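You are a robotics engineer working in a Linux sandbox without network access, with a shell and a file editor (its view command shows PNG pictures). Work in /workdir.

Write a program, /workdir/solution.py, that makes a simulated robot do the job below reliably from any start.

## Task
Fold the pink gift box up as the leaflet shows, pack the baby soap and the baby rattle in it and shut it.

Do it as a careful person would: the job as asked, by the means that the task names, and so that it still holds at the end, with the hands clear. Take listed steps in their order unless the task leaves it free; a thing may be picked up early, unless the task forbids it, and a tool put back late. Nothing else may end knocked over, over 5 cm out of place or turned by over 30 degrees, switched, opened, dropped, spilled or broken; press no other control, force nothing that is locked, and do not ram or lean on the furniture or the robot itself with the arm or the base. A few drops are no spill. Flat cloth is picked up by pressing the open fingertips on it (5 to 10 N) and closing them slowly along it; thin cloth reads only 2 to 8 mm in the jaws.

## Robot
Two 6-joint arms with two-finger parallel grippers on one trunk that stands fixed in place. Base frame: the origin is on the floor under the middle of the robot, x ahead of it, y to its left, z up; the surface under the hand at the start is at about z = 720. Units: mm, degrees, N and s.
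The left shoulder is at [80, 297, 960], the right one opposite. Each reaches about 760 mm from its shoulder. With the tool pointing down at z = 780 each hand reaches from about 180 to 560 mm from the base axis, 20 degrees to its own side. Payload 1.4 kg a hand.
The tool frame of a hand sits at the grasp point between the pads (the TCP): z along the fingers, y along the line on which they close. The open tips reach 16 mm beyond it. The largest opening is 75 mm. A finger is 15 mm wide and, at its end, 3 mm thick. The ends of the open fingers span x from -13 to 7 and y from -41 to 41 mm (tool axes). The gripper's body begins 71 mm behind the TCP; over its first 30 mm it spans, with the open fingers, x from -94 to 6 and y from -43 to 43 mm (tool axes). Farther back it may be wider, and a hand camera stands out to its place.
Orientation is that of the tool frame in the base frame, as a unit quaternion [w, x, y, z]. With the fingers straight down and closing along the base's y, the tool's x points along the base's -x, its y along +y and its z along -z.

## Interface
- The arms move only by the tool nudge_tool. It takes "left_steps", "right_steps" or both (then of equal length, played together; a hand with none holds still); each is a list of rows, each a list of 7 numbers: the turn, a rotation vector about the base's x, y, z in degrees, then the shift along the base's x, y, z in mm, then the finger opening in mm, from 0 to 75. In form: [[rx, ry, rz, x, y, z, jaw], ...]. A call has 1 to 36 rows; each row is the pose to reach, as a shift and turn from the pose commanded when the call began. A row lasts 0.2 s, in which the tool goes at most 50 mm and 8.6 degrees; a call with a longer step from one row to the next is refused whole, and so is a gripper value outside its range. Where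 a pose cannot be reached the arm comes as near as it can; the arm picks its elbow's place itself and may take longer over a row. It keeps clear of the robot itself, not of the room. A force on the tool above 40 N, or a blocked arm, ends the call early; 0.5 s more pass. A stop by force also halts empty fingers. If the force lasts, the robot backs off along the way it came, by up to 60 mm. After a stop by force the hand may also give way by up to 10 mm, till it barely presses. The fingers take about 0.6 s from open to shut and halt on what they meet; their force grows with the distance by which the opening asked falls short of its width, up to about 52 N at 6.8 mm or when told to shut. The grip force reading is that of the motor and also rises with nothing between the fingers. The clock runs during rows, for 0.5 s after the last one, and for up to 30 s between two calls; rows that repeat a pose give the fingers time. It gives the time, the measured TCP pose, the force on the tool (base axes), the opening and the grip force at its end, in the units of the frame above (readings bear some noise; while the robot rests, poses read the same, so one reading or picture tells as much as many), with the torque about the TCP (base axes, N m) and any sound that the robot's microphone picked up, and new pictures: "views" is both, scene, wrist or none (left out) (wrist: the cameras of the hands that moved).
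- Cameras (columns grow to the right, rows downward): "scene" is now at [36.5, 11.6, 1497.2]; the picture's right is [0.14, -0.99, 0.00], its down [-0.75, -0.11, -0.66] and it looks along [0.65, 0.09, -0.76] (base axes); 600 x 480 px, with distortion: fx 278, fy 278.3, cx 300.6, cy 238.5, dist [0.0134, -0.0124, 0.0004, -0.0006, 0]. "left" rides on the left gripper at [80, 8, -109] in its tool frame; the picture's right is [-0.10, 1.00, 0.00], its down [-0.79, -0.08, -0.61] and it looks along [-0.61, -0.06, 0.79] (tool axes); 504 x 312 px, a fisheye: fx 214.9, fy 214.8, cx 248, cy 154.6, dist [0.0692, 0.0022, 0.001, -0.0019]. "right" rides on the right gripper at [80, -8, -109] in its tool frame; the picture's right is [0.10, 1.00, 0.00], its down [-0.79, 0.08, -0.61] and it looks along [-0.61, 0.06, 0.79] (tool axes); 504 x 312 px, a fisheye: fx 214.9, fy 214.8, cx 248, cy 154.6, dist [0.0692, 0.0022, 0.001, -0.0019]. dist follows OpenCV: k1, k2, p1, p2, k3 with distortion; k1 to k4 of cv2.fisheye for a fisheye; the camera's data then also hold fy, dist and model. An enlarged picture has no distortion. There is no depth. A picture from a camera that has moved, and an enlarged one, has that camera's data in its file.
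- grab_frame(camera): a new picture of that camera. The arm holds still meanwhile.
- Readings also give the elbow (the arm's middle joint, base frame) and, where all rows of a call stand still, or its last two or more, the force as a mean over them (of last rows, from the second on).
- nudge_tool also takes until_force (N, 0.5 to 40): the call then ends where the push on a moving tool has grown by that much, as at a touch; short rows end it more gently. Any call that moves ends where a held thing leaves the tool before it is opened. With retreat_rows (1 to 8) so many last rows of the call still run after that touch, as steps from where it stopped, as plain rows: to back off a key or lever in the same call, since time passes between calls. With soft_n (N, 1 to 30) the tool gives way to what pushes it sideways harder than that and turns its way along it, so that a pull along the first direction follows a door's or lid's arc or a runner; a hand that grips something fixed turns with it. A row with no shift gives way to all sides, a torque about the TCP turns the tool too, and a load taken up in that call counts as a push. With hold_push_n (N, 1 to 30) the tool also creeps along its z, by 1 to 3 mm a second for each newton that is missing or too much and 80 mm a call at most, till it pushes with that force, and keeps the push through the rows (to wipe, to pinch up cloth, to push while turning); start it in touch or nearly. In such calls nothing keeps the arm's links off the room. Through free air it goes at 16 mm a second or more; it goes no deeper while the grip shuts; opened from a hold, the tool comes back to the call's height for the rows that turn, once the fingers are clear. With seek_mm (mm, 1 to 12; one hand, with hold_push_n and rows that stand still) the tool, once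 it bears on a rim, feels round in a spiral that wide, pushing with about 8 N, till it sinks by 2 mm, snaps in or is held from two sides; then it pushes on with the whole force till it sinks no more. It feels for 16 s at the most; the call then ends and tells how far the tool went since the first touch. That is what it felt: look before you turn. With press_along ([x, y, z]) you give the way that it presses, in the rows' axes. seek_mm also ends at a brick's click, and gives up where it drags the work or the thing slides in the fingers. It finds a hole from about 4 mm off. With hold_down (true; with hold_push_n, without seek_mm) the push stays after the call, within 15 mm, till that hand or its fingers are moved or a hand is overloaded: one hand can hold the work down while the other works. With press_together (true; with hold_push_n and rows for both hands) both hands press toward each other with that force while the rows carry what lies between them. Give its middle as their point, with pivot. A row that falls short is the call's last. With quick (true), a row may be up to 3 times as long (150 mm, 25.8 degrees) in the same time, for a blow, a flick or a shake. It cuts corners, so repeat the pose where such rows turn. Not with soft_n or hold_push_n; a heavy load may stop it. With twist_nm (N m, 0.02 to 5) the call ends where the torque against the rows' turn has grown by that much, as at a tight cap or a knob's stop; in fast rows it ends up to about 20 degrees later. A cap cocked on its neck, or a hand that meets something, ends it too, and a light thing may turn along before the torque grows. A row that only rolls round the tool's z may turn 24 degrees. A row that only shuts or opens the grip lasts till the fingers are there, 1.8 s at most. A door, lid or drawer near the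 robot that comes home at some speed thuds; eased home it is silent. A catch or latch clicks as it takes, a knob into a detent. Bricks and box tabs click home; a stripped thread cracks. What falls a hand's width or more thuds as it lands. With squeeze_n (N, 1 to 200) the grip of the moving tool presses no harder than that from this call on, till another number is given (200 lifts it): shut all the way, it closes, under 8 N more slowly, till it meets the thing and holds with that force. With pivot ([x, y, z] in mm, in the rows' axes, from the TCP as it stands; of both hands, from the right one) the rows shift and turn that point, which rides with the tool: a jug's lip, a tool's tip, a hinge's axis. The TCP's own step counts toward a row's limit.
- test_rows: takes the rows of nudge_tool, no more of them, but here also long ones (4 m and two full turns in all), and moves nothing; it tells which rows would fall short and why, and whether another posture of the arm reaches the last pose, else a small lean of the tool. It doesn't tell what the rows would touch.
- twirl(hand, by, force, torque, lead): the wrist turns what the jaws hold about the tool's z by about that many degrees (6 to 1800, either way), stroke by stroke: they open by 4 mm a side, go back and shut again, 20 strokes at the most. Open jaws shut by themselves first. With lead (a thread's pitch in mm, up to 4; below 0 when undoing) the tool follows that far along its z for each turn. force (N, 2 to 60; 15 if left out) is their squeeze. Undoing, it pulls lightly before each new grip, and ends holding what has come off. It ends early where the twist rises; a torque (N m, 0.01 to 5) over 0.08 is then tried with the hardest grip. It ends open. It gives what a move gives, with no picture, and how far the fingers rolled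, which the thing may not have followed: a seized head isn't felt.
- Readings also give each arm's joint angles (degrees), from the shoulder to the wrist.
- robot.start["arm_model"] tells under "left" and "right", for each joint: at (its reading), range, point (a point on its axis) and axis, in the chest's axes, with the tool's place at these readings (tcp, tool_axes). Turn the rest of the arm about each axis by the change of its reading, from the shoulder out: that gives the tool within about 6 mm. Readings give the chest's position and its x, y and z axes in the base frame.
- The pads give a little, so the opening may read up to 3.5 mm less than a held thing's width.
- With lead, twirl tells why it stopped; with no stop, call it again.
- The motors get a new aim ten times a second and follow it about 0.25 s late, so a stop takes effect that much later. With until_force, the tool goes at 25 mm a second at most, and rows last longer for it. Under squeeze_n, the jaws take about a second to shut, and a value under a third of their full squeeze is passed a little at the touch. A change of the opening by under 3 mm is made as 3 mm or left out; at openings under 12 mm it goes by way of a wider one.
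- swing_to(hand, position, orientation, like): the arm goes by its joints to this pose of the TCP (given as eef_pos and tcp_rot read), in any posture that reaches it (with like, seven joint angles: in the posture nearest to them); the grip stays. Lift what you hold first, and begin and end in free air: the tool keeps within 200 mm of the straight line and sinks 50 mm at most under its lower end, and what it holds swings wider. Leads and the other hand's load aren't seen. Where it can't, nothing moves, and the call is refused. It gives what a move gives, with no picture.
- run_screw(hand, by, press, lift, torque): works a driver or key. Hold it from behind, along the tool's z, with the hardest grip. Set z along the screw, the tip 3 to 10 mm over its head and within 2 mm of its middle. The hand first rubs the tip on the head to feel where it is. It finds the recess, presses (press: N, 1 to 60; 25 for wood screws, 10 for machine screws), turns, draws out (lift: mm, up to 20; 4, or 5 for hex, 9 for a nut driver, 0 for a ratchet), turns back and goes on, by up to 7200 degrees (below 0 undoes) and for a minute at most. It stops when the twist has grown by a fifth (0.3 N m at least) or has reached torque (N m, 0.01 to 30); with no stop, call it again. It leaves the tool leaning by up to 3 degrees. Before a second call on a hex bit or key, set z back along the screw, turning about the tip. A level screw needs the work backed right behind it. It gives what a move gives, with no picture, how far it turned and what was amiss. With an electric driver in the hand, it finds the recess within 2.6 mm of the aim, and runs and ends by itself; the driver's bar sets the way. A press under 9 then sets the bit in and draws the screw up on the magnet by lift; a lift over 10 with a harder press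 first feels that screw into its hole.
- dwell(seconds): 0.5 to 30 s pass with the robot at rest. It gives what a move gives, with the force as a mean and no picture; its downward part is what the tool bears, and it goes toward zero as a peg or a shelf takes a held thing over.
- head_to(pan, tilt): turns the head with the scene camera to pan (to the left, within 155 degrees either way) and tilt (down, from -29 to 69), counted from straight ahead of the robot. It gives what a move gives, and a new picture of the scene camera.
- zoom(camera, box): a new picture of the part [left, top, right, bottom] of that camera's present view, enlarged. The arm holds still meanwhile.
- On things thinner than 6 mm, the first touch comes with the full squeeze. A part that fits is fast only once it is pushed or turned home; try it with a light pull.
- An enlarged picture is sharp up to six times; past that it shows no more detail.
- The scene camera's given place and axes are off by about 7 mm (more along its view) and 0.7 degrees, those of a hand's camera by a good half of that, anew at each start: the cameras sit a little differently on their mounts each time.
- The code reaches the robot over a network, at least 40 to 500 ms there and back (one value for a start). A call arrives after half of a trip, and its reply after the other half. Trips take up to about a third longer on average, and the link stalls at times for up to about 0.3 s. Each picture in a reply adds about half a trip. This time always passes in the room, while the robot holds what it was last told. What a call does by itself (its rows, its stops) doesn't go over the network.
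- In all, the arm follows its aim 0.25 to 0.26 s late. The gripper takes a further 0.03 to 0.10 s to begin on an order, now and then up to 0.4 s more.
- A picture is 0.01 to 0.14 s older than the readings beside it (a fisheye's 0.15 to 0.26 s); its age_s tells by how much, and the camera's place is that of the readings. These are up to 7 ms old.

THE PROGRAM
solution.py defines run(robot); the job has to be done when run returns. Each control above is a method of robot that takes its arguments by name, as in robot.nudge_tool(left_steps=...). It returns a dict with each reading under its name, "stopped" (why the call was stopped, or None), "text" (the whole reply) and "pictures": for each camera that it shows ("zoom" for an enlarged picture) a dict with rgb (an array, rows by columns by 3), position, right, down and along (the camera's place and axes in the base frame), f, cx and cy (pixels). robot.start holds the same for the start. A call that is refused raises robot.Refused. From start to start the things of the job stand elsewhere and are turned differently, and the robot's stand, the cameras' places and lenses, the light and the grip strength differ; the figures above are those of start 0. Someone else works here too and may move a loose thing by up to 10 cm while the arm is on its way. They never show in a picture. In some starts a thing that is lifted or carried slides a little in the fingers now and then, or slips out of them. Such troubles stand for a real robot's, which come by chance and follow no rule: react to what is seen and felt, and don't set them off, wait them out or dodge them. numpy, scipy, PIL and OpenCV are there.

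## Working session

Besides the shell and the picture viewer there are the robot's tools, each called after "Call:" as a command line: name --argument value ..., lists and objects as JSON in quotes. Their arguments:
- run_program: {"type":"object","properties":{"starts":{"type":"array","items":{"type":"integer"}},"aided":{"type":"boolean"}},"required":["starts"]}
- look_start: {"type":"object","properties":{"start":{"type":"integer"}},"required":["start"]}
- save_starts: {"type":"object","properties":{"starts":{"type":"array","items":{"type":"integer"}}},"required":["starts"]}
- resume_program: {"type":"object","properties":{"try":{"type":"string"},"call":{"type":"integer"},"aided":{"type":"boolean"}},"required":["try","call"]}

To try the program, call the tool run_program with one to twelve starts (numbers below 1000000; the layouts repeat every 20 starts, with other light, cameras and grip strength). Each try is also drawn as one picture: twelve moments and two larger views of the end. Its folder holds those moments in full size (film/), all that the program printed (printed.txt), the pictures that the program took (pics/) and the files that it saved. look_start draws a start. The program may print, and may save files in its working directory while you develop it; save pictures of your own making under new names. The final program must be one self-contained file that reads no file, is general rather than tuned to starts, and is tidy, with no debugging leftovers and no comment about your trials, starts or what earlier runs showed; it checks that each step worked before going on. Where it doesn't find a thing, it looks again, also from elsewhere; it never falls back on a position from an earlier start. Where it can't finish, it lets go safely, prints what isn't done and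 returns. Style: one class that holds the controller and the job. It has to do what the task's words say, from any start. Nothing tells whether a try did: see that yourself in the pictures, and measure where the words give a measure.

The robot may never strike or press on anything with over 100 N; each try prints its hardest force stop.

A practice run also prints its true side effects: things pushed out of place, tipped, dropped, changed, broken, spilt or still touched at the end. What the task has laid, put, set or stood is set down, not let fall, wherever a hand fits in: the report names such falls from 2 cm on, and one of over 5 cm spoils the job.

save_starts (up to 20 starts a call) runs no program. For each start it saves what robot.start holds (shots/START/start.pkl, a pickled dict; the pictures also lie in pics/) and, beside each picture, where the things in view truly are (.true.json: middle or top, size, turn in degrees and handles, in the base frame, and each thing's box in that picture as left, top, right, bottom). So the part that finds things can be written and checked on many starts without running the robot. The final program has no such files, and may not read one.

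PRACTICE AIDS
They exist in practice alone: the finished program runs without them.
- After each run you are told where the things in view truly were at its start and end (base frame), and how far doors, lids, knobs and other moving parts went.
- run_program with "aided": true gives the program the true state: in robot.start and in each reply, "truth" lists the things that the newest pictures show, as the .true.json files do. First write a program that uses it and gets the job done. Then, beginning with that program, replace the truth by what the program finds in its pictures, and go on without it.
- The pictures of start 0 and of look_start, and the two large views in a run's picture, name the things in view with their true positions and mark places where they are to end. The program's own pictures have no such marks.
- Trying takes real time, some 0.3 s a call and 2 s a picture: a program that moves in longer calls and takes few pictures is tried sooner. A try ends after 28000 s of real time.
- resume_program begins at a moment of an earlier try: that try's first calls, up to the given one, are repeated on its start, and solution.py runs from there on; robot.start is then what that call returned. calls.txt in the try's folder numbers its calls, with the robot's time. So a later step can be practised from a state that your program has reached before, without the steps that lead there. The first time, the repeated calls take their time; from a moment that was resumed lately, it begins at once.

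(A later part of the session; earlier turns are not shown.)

```bash
cd /workdir && for s in 0 8; do echo == $s; cat runs/046_start$s/trace.txt | cut -c1-170 | grep -v "park:\|rise"; done
```

```text
== 0
41 57 hold:812 l [ 4 -1 82][ 4  4 82] j4 g0 F[ 5 -2  0] [429. 115. 178.]   
44 LOOK hold:812 [0.88] err [ 0.6 -2.3  0.1]  
45 61 hold:813 l [ 7  1 12][ 7  6 12] j4 g0 F[0 0 1] [429. 115. 178.]   
46 63 hold:814 l [3 3 2][3 8 2] j4 g0 F[-2  2 17] [429. 115. 178.]   
47 66 hold:812 r [  2 189  81][  2 194  81] j4 g0 F[6 2 0] [429. 115. 178.]   
50 LOOK hold:812 [0.89] err [ 0.5 -2.3  0.1]  
51 70 hold:813 r [  6 185  13][  6 190  13] j4 g0 F[0 0 2] [429. 115. 178.]   
52 72 hold:814 r [  3 185   3][  3 190   3] j4 g0 F[-1  1 16] [429. 115. 178.]   
53 74 drag_box:831 l [3 4 2][3 9 2] j4 g0 F[-5 -1 11] r [  3 185   4][  3 190   3] j4 g0 F[-3 -5 10] [429. 115. 178.]   
54 76 drag_box:831 l [ 6 11  3][ 6 16  2] j4 g0 F[-5 -3  9] r [  4 193   4][  4 198   4] j4 g0 F[-2 -7  9] [426. 110. 179.]   
55 77 drag_box:831 l [21 38  2][21 42  2] j4 g0 F[-6 -4  9] r [ 19 228   4][ 19 233   3] j4 g0 F[-5 -7 12] [412.  89. 179.]   
56 79 drag_box:831 l [40 60  2][40 66  2] j4 g2 F[-7 -2 11] r [ 38 255   3][ 38 261   3] j5 g2 F[-6 -6 11] [396.  72. 179.]   
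57 81 drag_box:831 l [55 75  2][55 81  2] j4 g2 F[-5 -3  8] r [ 49 269   3][ 49 275   3] j4 g2 F[-5 -6 13] [384.  60. 180.]   
58 82 drag_box:831 l [55 76  3][54 81  3] j4 g2 F[-6 -2 10] r [ 47 269   4][ 47 274   4] j4 g2 F[-4 -4 12] [383.  60. 180.]   
59 83 drag_box:831 l [55 75  2][55 81  2] j4 g0 F[-3 -2 10] r [ 47 269   4][ 47 274   4] j4 g1 F[-3 -4 11] [383.  60. 180.]   
60 84 drag_box:831 l [55 76  3][55 81  3] j4 g1 F[-5 -2 10] r [ 48 269   4][ 47 275   4] j4 g1 F[-4 -2 11] [383.  60. 180.]   
61 87 drag_box:838 l [ 2  0 80][ 2  5 80] j4 g0 F[ 1  0 -2] [383.  60. 180.]   
63 93 drag_box:838 r [ -3 190  81][ -3 195  81] j4 g0 F[ 1 -1 -2] [383.  60. 180.]   
66 LOOK drag_box:840 [0.89] err [ 1.2 -2.1 -0.2]  
67 99 hold:812 l [ 3 -2 81][ 3  2 81] j3 g0 F[ 5 -2  0] [383.  60. 180.]   
70 LOOK hold:812 [0.89] err [ 1.2 -2.1 -0.2]  
71 103 hold:813 l [ 6  1 13][ 6  5 13] j3 g0 F[0 1 0] [383.  60. 180.]   
72 105 hold:814 l [4 1 2][4 6 2] j3 g0 F[-2  1 16] [383.  60. 180.]   
73 108 hold:812 r [  5 191  81][  5 196  81] j4 g0 F[3 2 0] [383.  60. 180.]   
76 LOOK hold:812 [0.9] err [ 1.2 -2.1 -0.1]  
77 111 hold:813 r [  7 186  13][  7 191  13] j4 g0 F[-1  0  1] [383.  60. 180.]   
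78 113 hold:814 r [  3 186   4][  3 192   4] j4 g0 F[-1  0 17] [383.  60. 180.]   
79 115 drag_box:831 l [4 2 2][4 6 2] j3 g0 F[ 4 -3 14] r [  4 187   4][  4 192   4] j4 g0 F[-3 -3 12] [383.  60. 180.]   
80 116 drag_box:831 l [4 2 2][4 7 2] j3 g0 F[ 4 -3 15] r [  4 187   3][  4 192   3] j4 g0 F[-2 -4 11] [383.  60. 180.]   
81 117 drag_box:831 l [4 2 2][4 6 2] j3 g0 F[ 3 -4 15] r [  4 187   4][  4 192   4] j4 g0 F[-2 -6 11] [383.  60. 180.]   
82 118 drag_box:831 l [5 3 2][5 7 2] j3 g0 F[ 2 -6 13] r [  3 187   4][  3 192   4] j4 g0 F[-1 -8 11] [383.  60. 180.]   
83 119 drag_box:831 l [6 6 2][ 6 10  2] j3 g0 F[ 0 -8 14] r [  4 195   4][  4 199   4] j4 g0 F[-2 -9 11] [383.  57. 180.]   
84 120 drag_box:831 l [6 9 2][ 6 12  2] j3 g0 F[ 0 -7 13] r [  4 199   4][  4 203   4] j4 g0 F[-3 -8 11] [382.  55. 180.]   
85 121 drag_box:831 l [ 6 13  3][ 6 17  3] j3 g0 F[ 0 -6 12] r [  5 203   4][  5 208   4] j4 g0 F[-2 -6 13] [382.  51. 180.]   
86 122 drag_box:831 l [ 7 17  3][ 7 21  2] j3 g0 F[ 0 -8 15] r [  7 212   4][  7 218   4] j5 g3 F[-4 -8 11] [381.  48. 180.]   
87 125 drag_box:838 l [-2 -3 80][-2  2 80] j3 g0 F[ 0  0 -2] [381.  47. 180.]   
89 131 drag_box:838 r [ -4 191  81][ -4 197  81] j4 g0 F[ 0  1 -2] [381.  46. 180.]   
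92 LOOK drag_box:840 [0.92] err [ 0.4 -1.9 -0.3]  
162 LOOK  [0.91] err [ 0.1 -2.  -0.3]  
163 249 fold_up:900 l [   5 -182   78][   7 -106   81] j75 g0 F[ 5 -1  0] [381.  46. 180.]   
166 LOOK fold_up:900 [0.9] err [ 0.1 -1.9 -0.3]  
167 252 land:847 l [   6 -182   10][   6 -106   13] j75 g0 F[0 1 2] [381.  46. 180.]   
168 255 land:848 l [   5 -182   -2][   5 -106    1] j75 g0 F[ 1  3 30] [381.  46. 180.]   
169 261 pinch_up:856 l [   3 -178    0][   3 -107    3] j70 g8 F[ 1 -1 30] [381.  48. 180.]   
170 264 pinch_up:863 l [   4 -162   42][   5 -112    6] j61 g5 F[ 2 -2 25] [381.  47. 180.]  inner=35.2 top=14.1 
171 267 pinch_up:868 l [   1 -187   19][   1 -111    8] j75 g0 F[ 1  0 -3] [381.  47. 180.]  inner=12.1 top=0.4 
174 LOOK fold_up:910 [0.85] err [ 0.2 -2.1 -0.3] inner=12(12) 
175 271 fold_up:911 l [  -2 -184   92][  -2 -108   81] j75 g0 F[ 1  0 -2] [381.  47. 180.]   
176 274 fold_up:900 l [ 69 -48  82][145 -46  79] j75 g0 F[-3  3 -1] [381.  47. 180.]   
179 LOOK fold_up:900 [0.78] err [ 0.3 -2.1 -0.3]  
180 277 land:847 l [ 73 -51  12][149 -51  10] j75 g0 F[-1  0  1] [381.  47. 180.]   
181 280 land:848 l [ 72 -51   1][149 -51  -2] j75 g0 F[ 1  0 31] [381.  47. 180.]   
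182 286 pinch_up:856 l [ 71 -49   3][140 -49   0] j68 g14 F[ 4  1 30] [380.  47. 180.]   
183 289 pinch_up:863 l [ 81 -50   6][125 -49  41] j55 g4 F[ 2 -1 23] [382.  47. 180.]  sR=44 
184 292 pinch_up:868 l [ 74 -45   9][149 -45  20] j75 g0 F[ 0 -1 -1] [382.  47. 180.]  sR=19 
187 LOOK fold_up:910 [0.73] err [ 0.3 -2.6 -0.5] sR=19(19) 
188 296 land:847 l [ 70 -48  12][146 -49  11] j75 g0 F[-2  2 -3] [382.  47. 180.]   
189 298 land:848 l [ 70 -51   1][146 -51  -1] j75 g0 F[-1 -1 31] [382.  47. 180.]   
190 304 pinch_up:856 l [ 69 -50   3][137 -50   1] j67 g11 F[ 3  1 30] [381.  47. 180.]  sR=19.5 
191 307 pinch_up:863 l [ 70 -49   6][116 -49  40] j56 g6 F[ 3 -2 25] [381.  47. 180.]  sR=72.4 
192 310 pinch_up:868 l [ 69 -46   9][145 -46  20] j75 g0 F[ 0 -1 -2] [381.  47. 180.]  sR=33.5 
195 LOOK fold_up:910 [0.72] err [ 0.7 -2.5 -0.4] sR=34(34) 
196 314 land:847 l [ 65 -48  11][141 -49  11] j75 g0 F[-3  2 -2] [381.  47. 180.]   
197 316 land:848 l [ 65 -52   0][141 -51  -2] j75 g0 F[ 0  0 30] [381.  47. 180.]   
198 321 sweep_over:890 l [ 68 -51   7][ 85 -50  22] j21 g0 F[ 6 -2 27] [380.  46. 180.]  sR=122.5 
199 325 sweep_over:893 l [ 62 -45   8][138 -45   9] j75 g0 F[ 1 -1 -3] [380.  46. 180.]  sR=62.2 
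202 LOOK fold_up:910 [0.68] err [ 0.7 -1.7 -0.3] sR=62(62) 
203 328 land:847 l [ 42 -44  13][118 -44  11] j75 g0 F[ 2 -3  1] [380.  46. 180.]   
204 330 land:848 l [ 45 -51   0][121 -52  -3] j75 g0 F[ 2  2 31] [380.  46. 180.]   
205 335 sweep_over:890 l [ 47 -49   7][ 70 -49  23] j26 g3 F[-2  2 21] [380.  46. 180.]  eFR=-9.3 sR=139.5 eBR=-9.3 
206 339 sweep_over:893 l [ 43 -46   8][119 -46   8] j75 g0 F[ 0 -1 -2] [380.  46. 180.]  eFR=-0.9 sR=71.9 eBR=-0.9 
209 LOOK fold_up:910 [0.65] err [ 0.4 -1.9 -0.3] sR=73(72) eFR=-0(-1) eBR=4(-1) 
210 342 land:847 l [ 36 -45  11][112 -45   9] j75 g0 F[-3  4 -2] [380.  46. 180.]   
211 345 land:848 l [ 38 -51   0][114 -52  -2] j75 g0 F[ 3  1 31] [380.  46. 180.]   
212 350 sweep_over:890 l [ 40 -50   7][ 66 -50  26] j32 g1 F[-3  1 22] [380.  46. 180.]  eFR=-11.1 sR=140.3 eBR=-11 
213 354 sweep_over:893 l [ 34 -45   7][110 -45   8] j75 g0 F[ 0  0 -2] [380.  46. 180.]  eFR=-0.9 sR=76 eBR=-1 
216 LOOK fold_up:910 [0.68] err [ 0.1 -2.  -0.2] sR=76(76) eFR=-1(-1) eBR=-1(-1) 
217 357 land:847 l [ 32 -47  12][108 -47  10] j75 g0 F[-3  2 -3] [380.  46. 180.]   
218 359 land:848 l [ 34 -51   0][110 -51  -2] j75 g0 F[ 0  1 31] [380.  46. 180.]   
219 365 sweep_over:890 l [ 43 -50   6][ 68 -49  21] j28 g4 F[-1  2 25] [379.  46. 180.]  eFR=-24 sR=145.5 eBR=-24 
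220 372 sweep_over:892 [379.  46. 180.]  eFR=-27.9 sR=146.8 eBR=-27.9 
221 376 sweep_over:893 l [ 32 -44   9][107 -44   9] j74 g0 F[ 0  0 -3] [379.  46. 180.]  eFR=-11.3 sR=86.9 eBR=-11.3 
224 LOOK fold_up:910 [0.77] err [ 0.6 -2.1 -0.2] sR=87(87) eFR=-11(-11) eBR=-11(-11) 
225 379 land:847 l [ 27 -45  11][103 -46   9] j74 g0 F[-4  3 -2] [379.  46. 180.]   
226 382 land:848 l [ 30 -50   0][105 -50  -2] j74 g0 F[ 2 -1 30] [379.  46. 180.]   
227 388 sweep_over:890 l [ 34 -50   9][ 60 -50  22] j28 g6 F[-2  1 26] [378.  46. 180.]  eFR=-35.9 sR=151.3 eBR=-36.2 
228 394 sweep_over:892 [378.  46. 180.]  eFR=-72.4 sR=159.1 eBR=-72.3 
229 399 sweep_over:893 l [ 26 -45   7][103 -45   8] j75 g0 F[ 0  0 -2] [378.  46. 180.]  eFR=-39.1 sR=94.2 eBR=-39.1 
232 LOOK fold_up:910 [0.77] err [ 0.4 -2.3 -0.1] sR=94(94) eFR=-39(-39) eBR=-39(-39) 
233 403 fold_up:911 l [ 20 -43  82][ 96 -43  81] j75 g0 F[ 0  0 -3] [378.  46. 180.]   
234 406 fold_up:900 l [-144  -45   80][-68 -44  83] j75 g0 F[ 8 -4  0] [378.  46. 180.]   
237 LOOK fold_up:900 [0.89] err [ 0.6 -2.2 -0.2]  
238 409 land:847 l [-141  -47   11][-65 -47  14] j75 g0 F[-1  0  2] [378.  46. 180.]   
239 412 land:848 l [-141  -46   -1][-65 -46   2] j75 g0 F[ 1  0 30] [378.  46. 180.]   
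240 418 pinch_up:856 l [-139  -46    0][-68 -46   3] j70 g13 F[-2  1 25] [379.  46. 180.]  sL=0.5 
241 421 pinch_up:863 l [-120  -45   37][-74 -45   3] j56 g0 F[-5 -1 15] [ 376.   45. -180.]  sL=18.1 
242 425 pinch_up:868 l [-142  -48   15][-66 -48   5] j75 g0 F[ 0  0 -2] [ 376.   45. -180.]   
245 LOOK fold_up:910 [0.85] err [ 1.2 -1.7  0.1] sL=16(18) 
246 428 land:847 l [-148  -44   10][-72 -44  11] j75 g0 F[ 6 -3  1] [ 376.   45. -180.]   
247 430 land:848 l [-138  -47   -2][-63 -47   2] j74 g0 F[ 1  1 31] [ 376.   45. -180.]   
248 437 pinch_up:856 l [-136  -46    0][-66 -46   3] j69 g12 F[-3  0 26] [ 377.   45. -180.]   
249 439 pinch_up:863 l [-116  -46   35][-70 -46   3] j55 g5 F[-4  1 18] [ 377.   45. -180.]  sL=67.2 
250 443 pinch_up:868 l [-141  -48   13][-66 -48   4] j75 g0 F[ 1  1 -2] [ 374.   45. -179.]  sR=93.6 sL=30.6 
253 LOOK fold_up:910 [0.83] err [ 0.6 -2.4 -0.5] sL=32(31) 
254 446 land:847 l [-139  -44    9][-63 -44  11] j75 g0 F[ 8 -4  1] [ 374.   45. -179.]   
255 449 land:848 l [-133  -46   -2][-57 -46   2] j75 g0 F[ 0  1 32] [ 374.   45. -179.]   
256 453 sweep_over:890 l [-78 -45  13][-60 -46   0] j21 g0 F[-4  0 26] [ 374.   44. -180.]  sL=123.1 
257 457 sweep_over:893 l [-134  -47    3][-58 -47   4] j75 g0 F[ 0  1 -2] [ 374.   44. -180.]  sL=62.1 
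260 LOOK fold_up:910 [0.79] err [ 0.9 -1.6  0.4] sL=63(62) 
261 460 land:847 l [-115  -47    5][-39 -48   9] j75 g0 F[-4  3 -2] [ 374.   44. -180.]   
262 462 land:848 l [-112  -44   -2][-36 -44   1] j75 g0 F[ 1  0 31] [ 374.   44. -180.]   
264 469 sweep_over:890 l [-67 -44  16][-44 -45   0] j27 g2 F[ 1 -1 31] [ 375.   44. -180.]  eFL=-7.6 sL=138.7 eBL=-7.6 
265 474 sweep_over:893 l [-115  -45    1][-39 -46   3] j75 g0 F[-5  3 -2] [ 375.   44. -180.]  eFL=-1.4 sL=76.4 eBL=-1.3 
268 LOOK fold_up:910 [0.78] err [ 0.3 -1.6  0.4] sL=77(76) eFL=-1(-1) eBL=-1(-1) 
269 476 land:847 l [-103  -49   -1][-27 -50   4] j75 g0 F[-6  2 -1] [ 375.   44. -180.]   
270 479 land:848 l [-99 -51  -5][-23 -52  -2] j74 g0 F[ 3 -3 32] [ 375.   44. -180.]   
271 485 sweep_over:890 l [-61 -50  14][-36 -51   0] j27 g5 F[ 1 -1 30] [ 376.   44. -180.]  eFL=-34.6 sL=149 eBL=-34.5 
272 491 sweep_over:892 [ 376.   44. -180.]  eFL=-46.4 sL=151.3 eBL=-46.3 
273 496 sweep_over:893 l [-106  -48    2][-30 -49   3] j75 g0 F[-4  3 -1] [ 375.   44. -180.]  eFL=-23.2 sL=89.4 eBL=-23.2 
276 LOOK fold_up:910 [0.88] err [ 1.1 -1.7  0.4] sL=90(89) eFL=-23(-23) eBL=-23(-23) 
277 500 fold_up:911 l [-96 -53  68][-20 -54  71] j75 g0 F[ 0  0 -2] [ 375.   44. -180.]   
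279 504 hold:812 l [ 23 -92  80][ 23 -86  82] j4 g0 F[-4  2 -1] [ 375.   44. -180.]   
282 LOOK hold:812 [0.92] err [ 0.9 -1.7  0.4]  
283 508 hold:813 l [ 25 -91  10][ 25 -86  12] j4 g0 F[-1  1  2] [ 375.   44. -180.]   
284 510 hold:814 l [ 23 -90   3][ 23 -86   5] j4 g0 F[ 0 -1 23] [ 375.   44. -180.]   
286 517 fork_ear:930 r [90 81 88][129 106  89] j45 g0 F[-1  0  1] [ 375.   44. -180.]   
289 LOOK fork_ear:930 [0.88] err [ 0.9 -1.6  0.4]  
290 520 fork_ear:932 r [97 83 32][136 108  34] j45 g0 F[-1 -1  1] [ 375.   44. -180.]  sR=86.2 eBR=-39.9 
291 523 fork_ear:934 r [65 97 30][ 71 101  30] j6 g0 F[3 2 0] [ 375.   44. -180.]  sR=89.4 eBR=27 
292 528 fork_ear:935 r [74 25 31][68 28 31] j6 g1 F[1 1 1] [ 376.   44. -179.]  sR=85.4 eBR=155.3 
== 8
41 64 hold:812 l [ 6 -4 80][ 6  1 80] j4 g0 F[ 5 -1  0] [301.  37. 159.]   
44 LOOK hold:812 [0.85] err [ 1.  -1.   0.2]  
45 68 hold:813 l [ 7  0 13][ 7  6 13] j4 g0 F[-1  0  2] [301.  37. 159.]   
46 70 hold:814 l [5 0 3][5 5 3] j4 g0 F[ 1 -1 18] [301.  37. 159.]   
47 73 hold:812 r [-56 192  81][-56 198  81] j4 g0 F[0 0 1] [301.  37. 159.]   
50 LOOK hold:812 [0.83] err [ 1.  -1.   0.2]  
51 78 hold:813 r [-53 193  11][-53 199  11] j4 g0 F[1 0 2] [301.  37. 159.]   
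52 80 hold:814 r [-55 191   4][-55 197   4] j4 g0 F[ 0  2 20] [301.  37. 159.]   
53 82 drag_box:831 l [5 1 4][4 6 4] j4 g0 F[ 5  1 15] r [-56 192   5][-56 197   5] j4 g0 F[ 6  2 17] [301.  37. 159.]   
54 84 drag_box:831 l [-6 -7  4][-6 -1  4] j4 g0 F[ 7  2 14] r [-70 187   5][-71 192   6] j4 g0 F[11  4 14] [311.  38. 160.]   
55 86 drag_box:831 l [-42 -26   3][-43 -21   3] j4 g0 F[ 8  0 13] r [-134  155    4][-136  160    4] j4 g0 F[ 9  7 15] [348.  42. 165.]   
56 88 drag_box:831 l [-59 -32   3][-61 -27   3] j4 g0 F[ 8 -1 14] r [-166  138    4][-167  143    4] j4 g0 F[11  8 15] [366.  43. 169.]   
57 90 drag_box:831 l [-69 -36   3][-71 -31   3] j4 g0 F[ 8  0 14] r [-189  126    4][-191  131    4] j4 g0 F[11  8 16] [376.  42. 172.]   
58 91 drag_box:831 l [-69 -35   3][-71 -31   3] j4 g0 F[ 7 -1 14] r [-189  125    4][-191  130    4] j4 g0 F[12  8 15] [376.  42. 172.]   
59 93 drag_box:831 l [-69 -36   3][-71 -31   3] j4 g0 F[ 6 -2 16] r [-189  125    4][-191  130    4] j4 g0 F[10  7 14] [376.  42. 172.]   
60 94 drag_box:831 l [-70 -36   3][-72 -31   3] j4 g0 F[ 7 -2 14] r [-189  126    4][-191  130    4] j4 g0 F[10  7 14] [376.  42. 172.]   
61 97 drag_box:838 l [-4 -7 80][-4 -2 80] j4 g0 F[ 0  0 -2] [377.  42. 172.]   
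63 103 drag_box:838 r [-61 188  78][-61 193  78] j4 g0 F[ 0  0 -2] [378.  42. 172.]   
66 LOOK drag_box:840 [0.87] err [ 1.1 -0.6  0.4]  
67 110 hold:812 l [ 5 -2 81][ 5  3 81] j4 g0 F[ 6 -2  0] [378.  42. 172.]   
70 LOOK hold:812 [0.87] err [ 1.1 -0.6  0.4]  
71 114 hold:813 l [ 7  1 13][ 7  6 13] j4 g0 F[-1  1  1] [378.  42. 172.]   
72 117 hold:814 l [5 3 4][5 8 4] j4 g0 F[ 1 -1 16] [378.  42. 172.]   
73 120 hold:812 r [  5 191  81][  4 197  81] j5 g0 F[ 4  2 -1] [378.  42. 172.]   
76 LOOK hold:812 [0.88] err [ 1.2 -0.6  0.4]  
77 124 hold:813 r [  6 189  13][  6 195  13] j5 g0 F[-1  0  1] [378.  42. 172.]   
78 126 hold:814 r [  3 188   4][  3 194   4] j5 g0 F[-3  1 19] [378.  42. 172.]   
79 127 drag_box:831 l [4 1 3][4 6 3] j4 g0 F[-5  3 12] r [  3 188   4][  3 194   4] j5 g0 F[ 3  2 16] [378.  42. 172.]   
80 128 drag_box:831 l [4 1 3][4 6 3] j3 g0 F[-3  3 11] r [  3 189   4][  3 195   4] j5 g0 F[ 5  1 16] [378.  42. 172.]   
81 130 drag_box:831 l [4 1 4][3 6 4] j3 g0 F[-2  2 12] r [  4 189   4][  3 195   4] j5 g0 F[ 8  2 16] [378.  42. 172.]   
82 131 drag_box:831 l [4 1 3][4 6 3] j3 g0 F[-3  3 11] r [  4 189   4][  4 195   4] j5 g0 F[11  1 16] [378.  42. 172.]   
83 132 drag_box:831 l [3 1 3][2 6 3] j3 g0 F[-3  3 11] r [  0 189   4][ -1 195   4] j5 g0 F[14  2 15] [379.  43. 173.]   
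84 134 drag_box:831 l [3 1 3][2 6 3] j3 g0 F[-3  2 10] r [ -1 190   4][ -2 195   4] j5 g0 F[11  0 16] [380.  43. 173.]   
85 135 drag_box:831 l [2 1 3][1 5 3] j3 g0 F[-1  3 11] r [ -1 190   4][ -2 195   4] j5 g0 F[11  0 16] [380.  43. 173.]   
86 136 drag_box:831 l [2 1 3][1 6 3] j3 g0 F[ 0  2 11] r [ -1 189   5][ -2 195   5] j5 g0 F[13  3 16] [380.  43. 173.]   
87 139 drag_box:838 l [-1 -3 80][-1  2 80] j4 g0 F[ 0  0 -2] [386.  43. 174.]   
89 145 drag_box:838 r [ -1 184  81][ -1 190  81] j5 g0 F[ 1  1 -2] [388.  43. 174.]   
92 LOOK drag_box:840 [0.88] err [ 0.4 -1.3  0.1]  
93 152 hold:812 l [ 0 -4 81][ 0  2 81] j4 g0 F[ 6 -1  1] [388.  43. 174.]   
96 LOOK hold:812 [0.87] err [ 0.4 -1.3  0.1]  
97 156 hold:813 l [ 5 -2 12][ 5  4 12] j4 g0 F[-1  0  1] [388.  43. 174.]   
98 158 hold:814 l [3 1 3][3 7 3] j4 g0 F[-3  1 18] [388.  43. 174.]   
99 161 hold:812 r [  5 190  81][  5 195  81] j4 g0 F[4 2 1] [388.  43. 174.]   
102 LOOK hold:812 [0.87] err [ 0.4 -1.3  0.1]  
103 165 hold:813 r [  8 187  12][  8 192  12] j4 g0 F[0 0 1] [388.  43. 174.]   
104 167 hold:814 r [  3 187   4][  3 192   4] j4 g0 F[ 0  1 17] [388.  43. 174.]   
105 169 drag_box:831 l [2 1 4][2 7 4] j4 g0 F[-4  1 12] r [  3 187   4][  3 192   4] j4 g0 F[ 3  1 16] [388.  43. 174.]   
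106 170 drag_box:831 l [2 1 3][1 6 4] j4 g0 F[-5  1 11] r [  4 187   4][  4 192   4] j4 g0 F[ 5  1 15] [388.  43. 174.]   
107 171 drag_box:831 l [1 0 3][1 5 3] j4 g0 F[-5  2 12] r [  4 187   4][  3 192   4] j4 g0 F[ 6  1 16] [388.  43. 174.]   
108 172 drag_box:831 l [1 1 3][1 7 3] j4 g0 F[-6  1 12] r [  5 187   4][  4 192   4] j4 g0 F[ 6 -1 15] [388.  43. 174.]   
109 174 drag_box:831 l [3 1 4][2 7 4] j4 g0 F[-7  1 12] r [  5 188   4][  5 192   4] j3 g0 F[ 9  0 16] [388.  43. 174.]   
110 175 drag_box:831 l [3 2 3][2 7 3] j4 g0 F[-8  1 12] r [  5 187   4][  5 192   4] j3 g0 F[11 -1 15] [388.  43. 174.]   
111 176 drag_box:831 l [3 1 3][3 7 3] j4 g0 F[-8  1 10] r [  6 188   4][  5 193   4] j3 g0 F[10 -1 16] [388.  43. 174.]   
112 177 drag_box:831 l [4 1 2][3 6 2] j4 g0 F[-9  2 11] r [  6 188   4][  5 193   4] j3 g0 F[13 -1 16] [387.  43. 174.]   
113 180 drag_box:838 l [-2 -4 79][-2  1 79] j4 g0 F[ 0  1 -2] [393.  40. 174.]   
115 186 drag_box:838 r [ -2 186  82][ -2 191  82] j4 g0 F[ 1 -1 -3] [394.  40. 175.]   
118 LOOK drag_box:840 [0.87] err [ 1.  -0.8 -0.3]  
188 LOOK  [0.88] err [ 1.4 -1.  -0.3]  
189 314 fold_up:900 l [   3 -181   78][   4 -105   81] j74 g0 F[ 4 -1  0] [394.  40. 175.]   
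192 LOOK fold_up:900 [0.88] err [ 1.4 -1.  -0.3]  
193 317 land:847 l [   4 -181   10][   5 -106   13] j74 g0 F[0 1 1] [394.  40. 175.]   
194 320 land:848 l [   4 -181   -1][   4 -106    2] j74 g0 F[ 0  1 31] [394.  40. 175.]   
195 326 pinch_up:856 l [   2 -178    1][   2 -106    4] j70 g12 F[ 0 -1 29] [395.  41. 175.]   
196 329 pinch_up:863 l [   2 -162   43][   3 -110    6] j63 g6 F[ 2 -3 25] [395.  41. 175.]  inner=30.3 top=18.3 
197 333 pinch_up:868 l [   3 -186   18][   3 -111    8] j75 g0 F[ 1 -1 -2] [394.  40. 175.]  inner=9.2 top=3.1 
200 LOOK fold_up:910 [0.84] err [ 1.6 -0.8 -0.3] inner=13(9) 
201 337 fold_up:911 l [  -2 -184   90][  -2 -109   80] j75 g0 F[ 0 -1 -1] [394.  40. 175.]   
202 341 fold_up:900 l [ 71 -47  81][146 -45  79] j75 g0 F[-4  2 -1] [394.  40. 175.]   
205 LOOK fold_up:900 [0.78] err [ 1.7 -0.8 -0.3]  
206 344 land:847 l [ 75 -49  12][150 -49  10] j75 g0 F[0 0 2] [394.  40. 175.]   
207 347 land:848 l [ 74 -50   1][150 -50  -1] j75 g0 F[ 2 -1 31] [394.  40. 175.]   
208 353 pinch_up:856 l [ 73 -49   2][141 -49   0] j66 g14 F[ 4  0 28] [394.  40. 175.]  sR=0.7 
209 356 pinch_up:863 l [ 80 -48   7][124 -47  40] j54 g0 F[ 2 -1 25] [396.  40. 174.]  sR=18.3 
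210 360 pinch_up:868 l [ 74 -46   8][150 -46  19] j75 g0 F[ 0  0 -3] [396.  40. 174.]   
213 LOOK fold_up:910 [0.74] err [ 1.  -1.5  0.6] sR=19(18) 
214 364 land:847 l [ 69 -48  12][145 -48  10] j75 g0 F[-4  2 -2] [396.  40. 174.]   
215 367 land:848 l [ 70 -51   1][146 -50  -1] j75 g0 F[ 1 -1 31] [396.  40. 174.]   
216 373 pinch_up:856 l [ 70 -50   2][138 -50   0] j66 g11 F[ 4  1 30] [396.  40. 174.]  sR=18.9 
217 376 pinch_up:863 l [ 72 -49   7][118 -48  40] j56 g6 F[ 4 -3 24] [396.  40. 174.]  sR=70.4 
218 379 pinch_up:868 l [ 71 -47   9][147 -46  19] j75 g0 F[ 0 -1 -2] [396.  40. 174.]  sR=32.9 
221 LOOK fold_up:910 [0.68] err [ 0.6 -1.4  0.6] sR=33(33) 
222 383 land:847 l [ 66 -49  11][142 -49  11] j75 g0 F[-3  3 -3] [396.  40. 174.]   
223 386 land:848 l [ 66 -52   1][142 -52  -2] j75 g0 F[ 0  0 31] [396.  40. 174.]   
224 390 sweep_over:890 l [ 68 -50   8][ 85 -50  22] j21 g0 F[ 6 -1 27] [394.  40. 174.]  sR=122.7 
225 394 sweep_over:893 l [ 63 -46   9][139 -46  10] j75 g0 F[ 1 -1 -1] [394.  40. 174.]  sR=63.1 
228 LOOK fold_up:910 [0.67] err [ 1.5 -1.6  0.7] sR=63(63) 
229 398 land:847 l [ 41 -42  14][117 -42  11] j75 g0 F[ 3 -3  1] [394.  40. 174.]   
230 401 land:848 l [ 44 -49   1][120 -50  -2] j75 g0 F[ 3  0 30] [394.  40. 174.]   
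231 406 sweep_over:890 l [ 46 -47   7][ 70 -47  24] j28 g2 F[ 9 -4 26] [394.  39. 174.]  eFR=-11.6 sR=140.5 eBR=-11.6 
232 411 sweep_over:893 l [ 41 -45   8][117 -45   9] j75 g0 F[ 0 -1 -2] [394.  39. 174.]  eFR=-0.3 sR=74.1 eBR=-0.3 
235 LOOK fold_up:910 [0.63] err [ 1.1 -0.8  0.7] sR=74(74) eFR=0(-0) eBR=-0(-0) 
236 414 land:847 l [ 30 -44  13][106 -44  11] j75 g0 F[-3  4 -2] [394.  39. 174.]   
237 417 land:848 l [ 35 -50   0][111 -50  -2] j75 g0 F[ 2  1 31] [394.  39. 174.]   
238 424 sweep_over:890 l [ 44 -48   7][ 68 -48  21] j27 g4 F[-2  1 24] [394.  39. 175.]  eFR=-25.5 sR=146 eBR=-25.5 
239 430 sweep_over:892 [394.  39. 175.]  eFR=-28.9 sR=147.1 eBR=-28.8 
240 436 sweep_over:893 l [ 36 -45   8][111 -45   8] j74 g0 F[ 0  0 -3] [394.  39. 175.]  eFR=-12.4 sR=87.1 eBR=-12.4 
243 LOOK fold_up:910 [0.74] err [ 0.9 -0.9 -0.3] sR=87(87) eFR=-12(-12) eBR=-12(-12) 
244 439 land:847 l [ 28 -45  12][104 -45  10] j74 g0 F[-3  3 -2] [394.  39. 175.]   
245 442 land:848 l [ 31 -49   0][107 -49  -1] j74 g0 F[ 2  0 30] [394.  39. 175.]   
246 449 sweep_over:890 l [ 34 -47   9][ 60 -47  22] j28 g6 F[-2  1 26] [394.  39. 174.]  eFR=-35.6 sR=151.2 eBR=-35.8 
247 456 sweep_over:892 [394.  39. 174.]  eFR=-70.2 sR=158.4 eBR=-70.2 
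248 462 sweep_over:893 l [ 26 -46   8][102 -45   8] j75 g0 F[-1 -1 -3] [394.  39. 174.]  eFR=-38.4 sR=94.1 eBR=-38.4 
251 LOOK fold_up:910 [0.75] err [ 0.7 -1.   0.7] sR=94(94) eFR=-38(-38) eBR=-38(-38) 
252 466 fold_up:911 l [ 22 -45  80][ 98 -44  80] j75 g0 F[ 1 -1 -2] [394.  39. 174.]   
253 470 fold_up:900 l [-144  -45   83][-68 -45  85] j75 g0 F[ 8 -4  0] [394.  39. 174.]   
256 LOOK fold_up:900 [0.9] err [ 1.  -1.   0.6] inner=14(9) 
257 474 land:847 l [-142  -50   13][-66 -50  16] j75 g0 F[0 0 2] [394.  39. 174.]   
258 477 land:848 l [-142  -48    0][-67 -48   3] j75 g0 F[ 4 -1 29] [394.  39. 174.]   
259 483 pinch_up:856 l [-139  -48    1][-69 -48   3] j68 g13 F[ 3 -2 25] [395.  39. 174.]  sL=0.5 
263 493 pinch_up:863 l [-120  -46   36][-74 -46   3] j55 g0 F[0 0 3] [391.  38. 175.]  sL=18.5 
```

```bash
cd /workdir && for s in 13 15; do echo == $s; cat runs/046_start$s/trace.txt | cut -c1-190 | grep -v "park:\|rise\|hold:"; done
```

```text
== 13
53 77 drag_box:831 l [ 53 -39   4][ 53 -34   4] j4 g0 F[-7  1 11] r [  4 189   4][  4 194   4] j4 g0 F[ 2  4 16] [467. -39. 151.]   
54 79 drag_box:831 l [ 64 -40   4][ 63 -35   4] j4 g0 F[-10   1  10] r [  5 188   4][  4 192   4] j4 g0 F[ 1  7 16] [465. -37. 152.]   
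55 81 drag_box:831 l [140 -46   3][138 -41   3] j4 g1 F[-8  1 10] r [ 15 170   5][ 14 174   5] j4 g0 F[-1  7 15] [439.  -6. 160.]   
56 82 drag_box:831 l [178 -44   4][176 -39   3] j4 g1 F[-10   0  12] r [ 21 157   4][ 19 161   4] j4 g0 F[-1  8 16] [423.  13. 166.]   
57 84 drag_box:831 l [193 -43   3][191 -38   3] j4 g1 F[-6 -2 12] r [ 24 148   5][ 22 152   5] j4 g0 F[-1 10 17] [415.  23. 169.]   
58 85 drag_box:831 l [191 -41   4][189 -37   4] j4 g0 F[-6 -2 12] r [ 24 148   5][ 22 152   5] j3 g0 F[-1 12 17] [415.  23. 169.]   
59 87 drag_box:831 l [191 -41   4][189 -37   4] j4 g0 F[-5 -1 12] r [ 24 148   5][ 22 152   5] j3 g0 F[-1 12 16] [415.  23. 169.]   
60 88 drag_box:831 l [192 -41   4][190 -37   4] j4 g0 F[-1 -2 11] r [ 24 148   5][ 22 152   5] j3 g0 F[-2 15 16] [415.  23. 169.]   
61 90 drag_box:838 l [ 47 -42  82][ 47 -37  82] j4 g0 F[ 0 -1 -2] [416.  37. 169.]   
63 96 drag_box:838 r [  0 181  81][  0 186  81] j4 g0 F[ 1  0 -2] [416.  38. 169.]   
68 LOOK drag_box:840 [0.06, 0.87] err [ 0.4 -1.   0.1]  
81 120 drag_box:831 l [ 1 -2  4][1 3 4] j4 g0 F[-5  1 11] r [  5 188   4][  4 193   4] j4 g0 F[ 0  1 15] [416.  38. 169.]   
82 122 drag_box:831 l [ 2 -2  4][1 4 4] j4 g0 F[-6  0 12] r [  4 188   4][  4 193   4] j4 g0 F[ 1  1 13] [416.  38. 169.]   
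83 123 drag_box:831 l [ 3 -2  4][2 3 4] j4 g0 F[-8 -1 10] r [  5 189   4][  5 194   4] j4 g0 F[-1  0 12] [416.  38. 169.]   
84 124 drag_box:831 l [11 -1  3][10  4  3] j4 g0 F[-12  -1  11] r [  5 188   4][  5 193   4] j4 g0 F[-1 -1 12] [415.  38. 169.]   
85 126 drag_box:831 l [32  1  3][31  6  3] j4 g0 F[-10  -1  12] r [  6 189   4][  5 194   4] j4 g0 F[ 0  0 11] [413.  38. 170.]   
86 127 drag_box:831 l [35  1  3][34  6  3] j4 g0 F[-11  -1  12] r [  5 189   4][  5 194   4] j4 g0 F[ 0 -1 11] [412.  38. 170.]   
87 128 drag_box:831 l [35  1  3][34  6  3] j4 g0 F[-12   0  10] r [  6 188   4][  5 193   4] j4 g0 F[-1 -1 11] [412.  38. 170.]   
88 129 drag_box:831 l [35  1  3][34  6  3] j4 g0 F[-10  -2  11] r [  6 188   4][  5 193   4] j4 g0 F[-2 -1 11] [412.  38. 170.]   
89 132 drag_box:838 l [-3 -4 81][-3  1 81] j4 g0 F[ 0  0 -2] [412.  38. 170.]   
91 137 drag_box:838 r [ -3 186  81][ -3 191  81] j4 g0 F[ 0 -1 -2] [412.  38. 170.]   
94 LOOK drag_box:840 [0.89] err [ 0.6 -0.4  0. ]  
107 160 drag_box:831 l [ 2 -4  4][2 0 4] j3 g0 F[-5  0 12] r [  6 190   4][  6 194   4] j3 g0 F[-1  0 16] [412.  38. 170.]   
108 162 drag_box:831 l [ 2 -3  4][2 1 4] j3 g0 F[-6 -1 11] r [  5 189   4][  5 194   4] j3 g0 F[ 1  2 15] [412.  38. 170.]   
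109 163 drag_box:831 l [ 3 -4  4][2 0 4] j3 g0 F[-7 -2 12] r [  6 190   4][  6 194   4] j3 g0 F[-1  0 15] [412.  38. 170.]   
110 164 drag_box:831 l [ 9 -2  4][8 2 4] j4 g1 F[-10  -1  11] r [  6 190   4][  6 194   4] j3 g0 F[-2  0 14] [412.  38. 170.]   
111 166 drag_box:831 l [24  1  3][23  6  3] j4 g0 F[-10  -1  11] r [  7 190   4][  6 195   4] j3 g0 F[-1  1 12] [410.  38. 170.]   
112 167 drag_box:831 l [25  1  3][24  6  3] j4 g0 F[-12  -2  11] r [  7 190   4][  6 195   4] j3 g0 F[ 0  0 12] [410.  38. 170.]   
113 168 drag_box:831 l [24  2  3][24  6  3] j4 g0 F[-12   0  11] r [  7 190   4][  6 195   4] j3 g0 F[ 1  1 12] [409.  39. 170.]   
114 169 drag_box:831 l [25  2  3][24  6  3] j4 g0 F[-9 -2 11] r [  7 191   4][  7 195   4] j3 g0 F[ 2  0 12] [409.  39. 170.]   
115 172 drag_box:838 l [-4 -4 79][-4  1 79] j4 g0 F[ 0  0 -2] [409.  39. 170.]   
117 177 drag_box:838 r [ -3 188  83][ -3 192  83] j3 g0 F[ 2  0 -1] [409.  39. 170.]   
120 LOOK drag_box:840 [0.88] err [ 1.1 -1.   0.7]  
190 LOOK  [0.88] err [ 1.1 -1.5  0.7]  
191 299 fold_up:900 l [   3 -180   81][   4 -104   84] j75 g0 F[ 6  0 -1] [409.  39. 170.]   
194 LOOK fold_up:900 [0.87] err [ 1.1 -1.5  0.7]  
195 303 land:847 l [   6 -179    9][   6 -103   12] j75 g0 F[-1  0  1] [409.  39. 170.]   
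196 305 land:848 l [   6 -180   -1][   6 -104    2] j74 g0 F[-1  1 31] [409.  39. 170.]   
197 312 pinch_up:856 l [   4 -177   -1][   5 -103    2] j73 g9 F[ 3 -1 30] [409.  39. 170.]   
198 315 pinch_up:863 l [   4 -160   42][   4 -110    6] j61 g5 F[ 3 -2 24] [409.  38. 170.]  inner=34.7 top=13.3 
199 318 pinch_up:868 l [   0 -181   19][   0 -106    9] j75 g0 F[ 0  1 -2] [409.  38. 170.]  inner=12.4 top=0.7 
202 LOOK fold_up:910 [0.87] err [ 1.  -1.1  0.7] inner=12(12) 
203 322 fold_up:911 l [  -1 -181   90][  -1 -105   80] j75 g0 F[ 0 -1 -2] [409.  38. 170.]   
204 325 fold_up:900 l [ 71 -51  82][146 -48  80] j75 g0 F[-4  3  0] [409.  38. 170.]   
207 LOOK fold_up:900 [0.75] err [ 1.2 -1.1  0.7]  
208 329 land:847 l [ 76 -52  11][151 -52  10] j75 g0 F[-1 -1  1] [409.  38. 170.]   
209 331 land:848 l [ 75 -52   1][151 -52  -1] j74 g0 F[ 2 -2 31] [409.  38. 170.]   
210 338 pinch_up:856 l [ 73 -51   2][141 -50   0] j66 g14 F[ 4  0 29] [409.  38. 170.]   
211 341 pinch_up:863 l [ 81 -49   7][124 -48  39] j53 g0 F[ 6 -3 24] [411.  37. 170.]  sR=18 
212 344 pinch_up:868 l [ 75 -46   9][150 -46  20] j75 g0 F[ 0 -1 -3] [411.  37. 170.]   
215 LOOK fold_up:910 [0.76] err [ 1.  -1.2  0.4] sR=19(18) 
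216 347 land:847 l [ 73 -50  11][149 -50  10] j75 g0 F[-4  1 -2] [411.  37. 170.]   
217 350 land:848 l [ 73 -50   1][149 -50  -2] j75 g0 F[-1 -1 30] [411.  37. 170.]   
218 352 pinch_up:856 l [ 71 -50   2][138 -50   0] j66 g10 F[ 4  2 29] [411.  37. 170.]   
219 355 pinch_up:863 l [ 77 -48   7][121 -48  40] j53 g6 F[ 5 -2 25] [411.  37. 170.]  sR=66.1 
220 358 pinch_up:868 l [ 71 -44  10][146 -44  20] j75 g0 F[ 0  0 -3] [413.  36. 170.]  sR=30.8 
223 LOOK fold_up:910 [0.67] err [ 0.9 -1.4  0.2] sR=32(31) 
224 362 land:847 l [ 69 -49  11][145 -49  10] j75 g0 F[-3  2 -2] [413.  36. 170.]   
225 364 land:848 l [ 68 -50   0][144 -50  -2] j75 g0 F[ 3 -1 30] [413.  36. 170.]   
226 366 pinch_up:856 l [ 65 -49   3][128 -49   0] j62 g4 F[ 3  1 28] [413.  36. 170.]  sR=37 
227 369 pinch_up:863 l [ 67 -48   6][102 -48  30] j42 g0 F[ 4 -2 25] [413.  36. 170.]  sR=94.9 
228 371 pinch_up:865 l [ 68 -48   7][ 82 -48  17] j16 g0 F[ 1  1 25] [413.  36. 170.]  sR=129.5 
229 375 pinch_up:868 l [ 67 -49   9][143 -48  19] j75 g0 F[ 0  0 -2] [413.  36. 170.]  sR=65.7 
232 LOOK fold_up:910 [0.66] err [ 0.2 -1.4  0.3] sR=66(66) 
233 379 land:847 l [ 45 -48  10][121 -47  10] j75 g0 F[-4  0 -2] [413.  36. 170.]   
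234 381 land:848 l [ 45 -51   0][121 -51  -2] j75 g0 F[ 1  0 30] [413.  36. 170.]   
== 15
53 91 drag_box:831 l [ 4 -3  2][5 2 2] j4 g0 F[ 3 -2 12] r [  0 181   2][  0 188   2] j5 g0 F[-5  0 11] [ 365.   31. -155.]   
54 93 drag_box:831 l [ 4 -5  2][5 1 2] j4 g1 F[ 4 -1 14] r [  0 182   2][  1 188   2] j5 g0 F[-7 -1 10] [ 365.   31. -155.]   
55 95 drag_box:831 l [ 3 -6  2][ 4 -1  2] j4 g0 F[ 6 -2 14] r [ 23 182   1][ 25 188   1] j5 g0 F[-7  0 10] [ 364.   31. -155.]   
56 97 drag_box:831 l [-1 -8  2][ 0 -3  2] j4 g0 F[ 9 -3 14] r [ 60 177   0][ 63 182   1] j5 g0 F[-9  2 10] [ 365.   32. -157.]   
57 98 drag_box:831 l [-9 -8  3][-7 -4  3] j4 g0 F[ 9 -3 14] r [ 79 171   1][ 81 177   1] j5 g0 F[-8  3 10] [ 367.   32. -159.]   
58 100 drag_box:831 l [-8 -9  2][-6 -4  2] j4 g0 F[10 -3 14] r [ 77 171   2][ 79 177   2] j5 g0 F[-6  2 11] [ 368.   32. -159.]   
59 101 drag_box:831 l [ -9 -10   3][-7 -5  3] j4 g0 F[11 -6 14] r [ 78 171   2][ 80 176   2] j5 g0 F[-3  4 10] [ 368.   33. -160.]   
60 102 drag_box:831 l [-12  -9   3][-10  -5   3] j4 g0 F[ 9 -3 13] r [ 77 171   2][ 80 176   2] j5 g0 F[-1  4 11] [ 368.   33. -160.]   
61 105 drag_box:838 l [ 1  0 80][ 1  5 80] j4 g0 F[ 1  0 -2] [ 368.   33. -160.]   
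63 112 drag_box:838 r [ -3 187  82][ -3 193  82] j5 g0 F[ 0 -1 -2] [ 368.   33. -160.]   
68 LOOK drag_box:840 [0.07, 0.88] err [-2.3 -0.7  0.2]  
81 142 drag_box:831 l [ 4 -2  2][4 3 2] j4 g0 F[ 3  0 14] r [  1 182   2][  1 187   2] j4 g0 F[-5 -1 11] [ 368.   33. -160.]   
82 143 drag_box:831 l [ 4 -3  2][5 2 2] j4 g0 F[ 5 -1 14] r [  1 183   2][  2 188   2] j4 g0 F[-7  0 10] [ 368.   33. -160.]   
83 145 drag_box:831 l [ 3 -4  2][4 1 2] j4 g0 F[ 6 -2 15] r [  7 182   1][  8 187   1] j4 g0 F[-9  0  9] [ 368.   33. -160.]   
84 147 drag_box:831 l [ 1 -7  2][ 3 -2  2] j4 g0 F[ 8  0 13] r [ 53 180   0][ 54 186   1] j4 g1 F[-7  0 10] [ 368.   34. -162.]   
85 149 drag_box:831 l [ 1 -7  2][ 2 -3  2] j4 g0 F[ 9 -2 14] r [ 68 179   1][ 70 184   1] j4 g0 F[-8  2 11] [ 368.   34. -162.]   
86 150 drag_box:831 l [ 0 -8  3][ 2 -4  3] j4 g0 F[ 9 -1 14] r [ 67 179   2][ 69 183   2] j4 g0 F[-6  3 12] [ 368.   34. -162.]   
87 151 drag_box:831 l [ 0 -9  3][ 2 -4  3] j4 g0 F[ 9 -1 15] r [ 67 179   2][ 69 184   2] j4 g0 F[-3  4 11] [ 368.   34. -162.]   
88 153 drag_box:831 l [ -5 -10   3][-3 -5  3] j4 g0 F[10 -1 13] r [ 67 178   2][ 69 183   2] j4 g0 F[-4  5 11] [ 369.   35. -163.]   
89 156 drag_box:838 l [ 0  1 80][ 0  6 80] j4 g0 F[ 0  1 -2] [ 370.   35. -163.]   
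91 162 drag_box:838 r [ -3 188  82][ -3 193  82] j4 g0 F[ 0  0 -2] [ 370.   36. -163.]   
96 LOOK drag_box:840 [0.09, 0.89] err [-3.  -1.4  0.3]  
109 192 drag_box:831 l [ 4 -2  2][5 2 2] j3 g0 F[ 2 -2 13] r [  1 183   2][  2 189   1] j5 g0 F[-5 -1 10] [ 370.   36. -163.]   
110 193 drag_box:831 l [ 3 -2  3][4 2 3] j3 g0 F[ 4 -1 13] r [  2 183   2][  2 189   2] j5 g0 F[-6 -1 10] [ 370.   36. -163.]   
111 195 drag_box:831 l [ 4 -3  2][5 1 2] j3 g1 F[ 5  0 14] r [  2 183   2][  3 189   2] j5 g0 F[-8  0  9] [ 370.   36. -163.]   
112 196 drag_box:831 l [ 3 -5  2][ 4 -1  2] j3 g0 F[ 7 -1 14] r [ 36 183   0][ 37 189   0] j5 g0 F[-9  1  9] [ 369.   36. -164.]   
113 198 drag_box:831 l [ 1 -6  3][ 3 -2  3] j3 g0 F[ 7 -1 14] r [ 54 181   1][ 56 187   1] j5 g1 F[-9  2 10] [ 369.   36. -165.]   
114 199 drag_box:831 l [ 1 -7  3][ 2 -3  3] j3 g1 F[ 9 -3 14] r [ 54 180   1][ 56 186   1] j5 g0 F[-7  3  9] [ 369.   36. -165.]   
115 201 drag_box:831 l [ 2 -8  3][ 3 -4  3] j3 g1 F[ 9 -2 14] r [ 54 180   2][ 55 186   2] j5 g0 F[-8  4 10] [ 369.   36. -165.]   
116 202 drag_box:831 l [ 1 -8  3][ 2 -4  3] j3 g0 F[10 -4 15] r [ 54 181   2][ 56 186   2] j5 g0 F[-5  4 10] [ 369.   36. -165.]   
117 205 drag_box:838 l [ 3  2 80][ 3  6 80] j3 g0 F[ 1  0 -2] [ 369.   36. -165.]   
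119 211 drag_box:838 r [ -1 188  81][ -1 194  81] j5 g0 F[ 0  1 -2] [ 369.   36. -165.]   
124 LOOK drag_box:840 [0.06, 0.88] err [-2.8 -0.8 -0.2]  
194 LOOK  [0.89] err [-2.8 -1.6 -0.1]  
195 355 fold_up:900 l [   3 -183   78][   5 -107   81] j75 g0 F[0 0 1] [ 369.   36. -165.]   
198 LOOK fold_up:900 [0.89] err [-2.8 -1.7 -0.1]  
199 359 land:847 l [   8 -185    9][   8 -109   11] j75 g0 F[1 1 2] [ 369.   36. -165.]   
200 362 land:848 l [   7 -183   -3][   8 -107   -1] j75 g0 F[ 0  2 30] [ 369.   36. -165.]   
201 369 pinch_up:856 l [   7 -177   -2][   7 -107    0] j69 g9 F[-1 -2 27] [ 369.   37. -165.]   
202 372 pinch_up:863 l [   6 -162   41][   6 -112    4] j61 g6 F[ 1 -2 24] [ 369.   37. -165.]  inner=28.8 top=18.7 
203 375 pinch_up:868 l [   0 -185   19][   1 -110    8] j75 g0 F[ 1  0 -2] [ 369.   35. -165.]  inner=8.5 top=3.3 
206 LOOK fold_up:910 [0.83] err [-2.6 -1.6 -0.1] inner=12(8) 
207 380 fold_up:911 l [  -2 -183   91][  -2 -108   82] j75 g0 F[ 0  0 -2] [ 369.   35. -165.]   
208 384 fold_up:900 l [ 67 -42  83][143 -40  80] j75 g0 F[ 0 -3  1] [ 369.   35. -165.]   
211 LOOK fold_up:900 [0.74] err [-2.6 -1.6 -0.1]  
212 389 land:847 l [ 71 -53  11][147 -52   9] j75 g0 F[-1  1  2] [ 369.   35. -165.]   
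213 392 land:848 l [ 73 -51  -1][149 -51  -4] j75 g0 F[ 0  0 29] [ 369.   35. -165.]   
214 398 pinch_up:856 l [ 72 -48   2][142 -48  -1] j68 g15 F[ 4  0 28] [ 368.   35. -165.]   
215 401 pinch_up:863 l [ 76 -52   3][122 -51  36] j55 g0 F[ 2  0 23] [ 369.   35. -165.]  sR=16.3 
216 405 pinch_up:868 l [ 73 -47   8][148 -47  19] j75 g0 F[-1  0 -3] [ 369.   35. -165.]   
219 LOOK fold_up:910 [0.73] err [-3.3 -1.6  0. ] sR=17(16) 
220 409 land:847 l [ 69 -50  10][145 -50   9] j75 g0 F[-2  2 -2] [ 369.   35. -165.]   
221 412 land:848 l [ 71 -50  -1][147 -50  -3] j75 g0 F[ 1  0 30] [ 369.   35. -165.]   
222 418 pinch_up:856 l [ 70 -50   1][140 -50  -1] j69 g9 F[ 3  0 29] [ 368.   35. -165.]   
223 421 pinch_up:863 l [ 78 -49   4][129 -48  32] j56 g2 F[-2  4  3] [ 368.   35. -165.]  sR=46.2 
```

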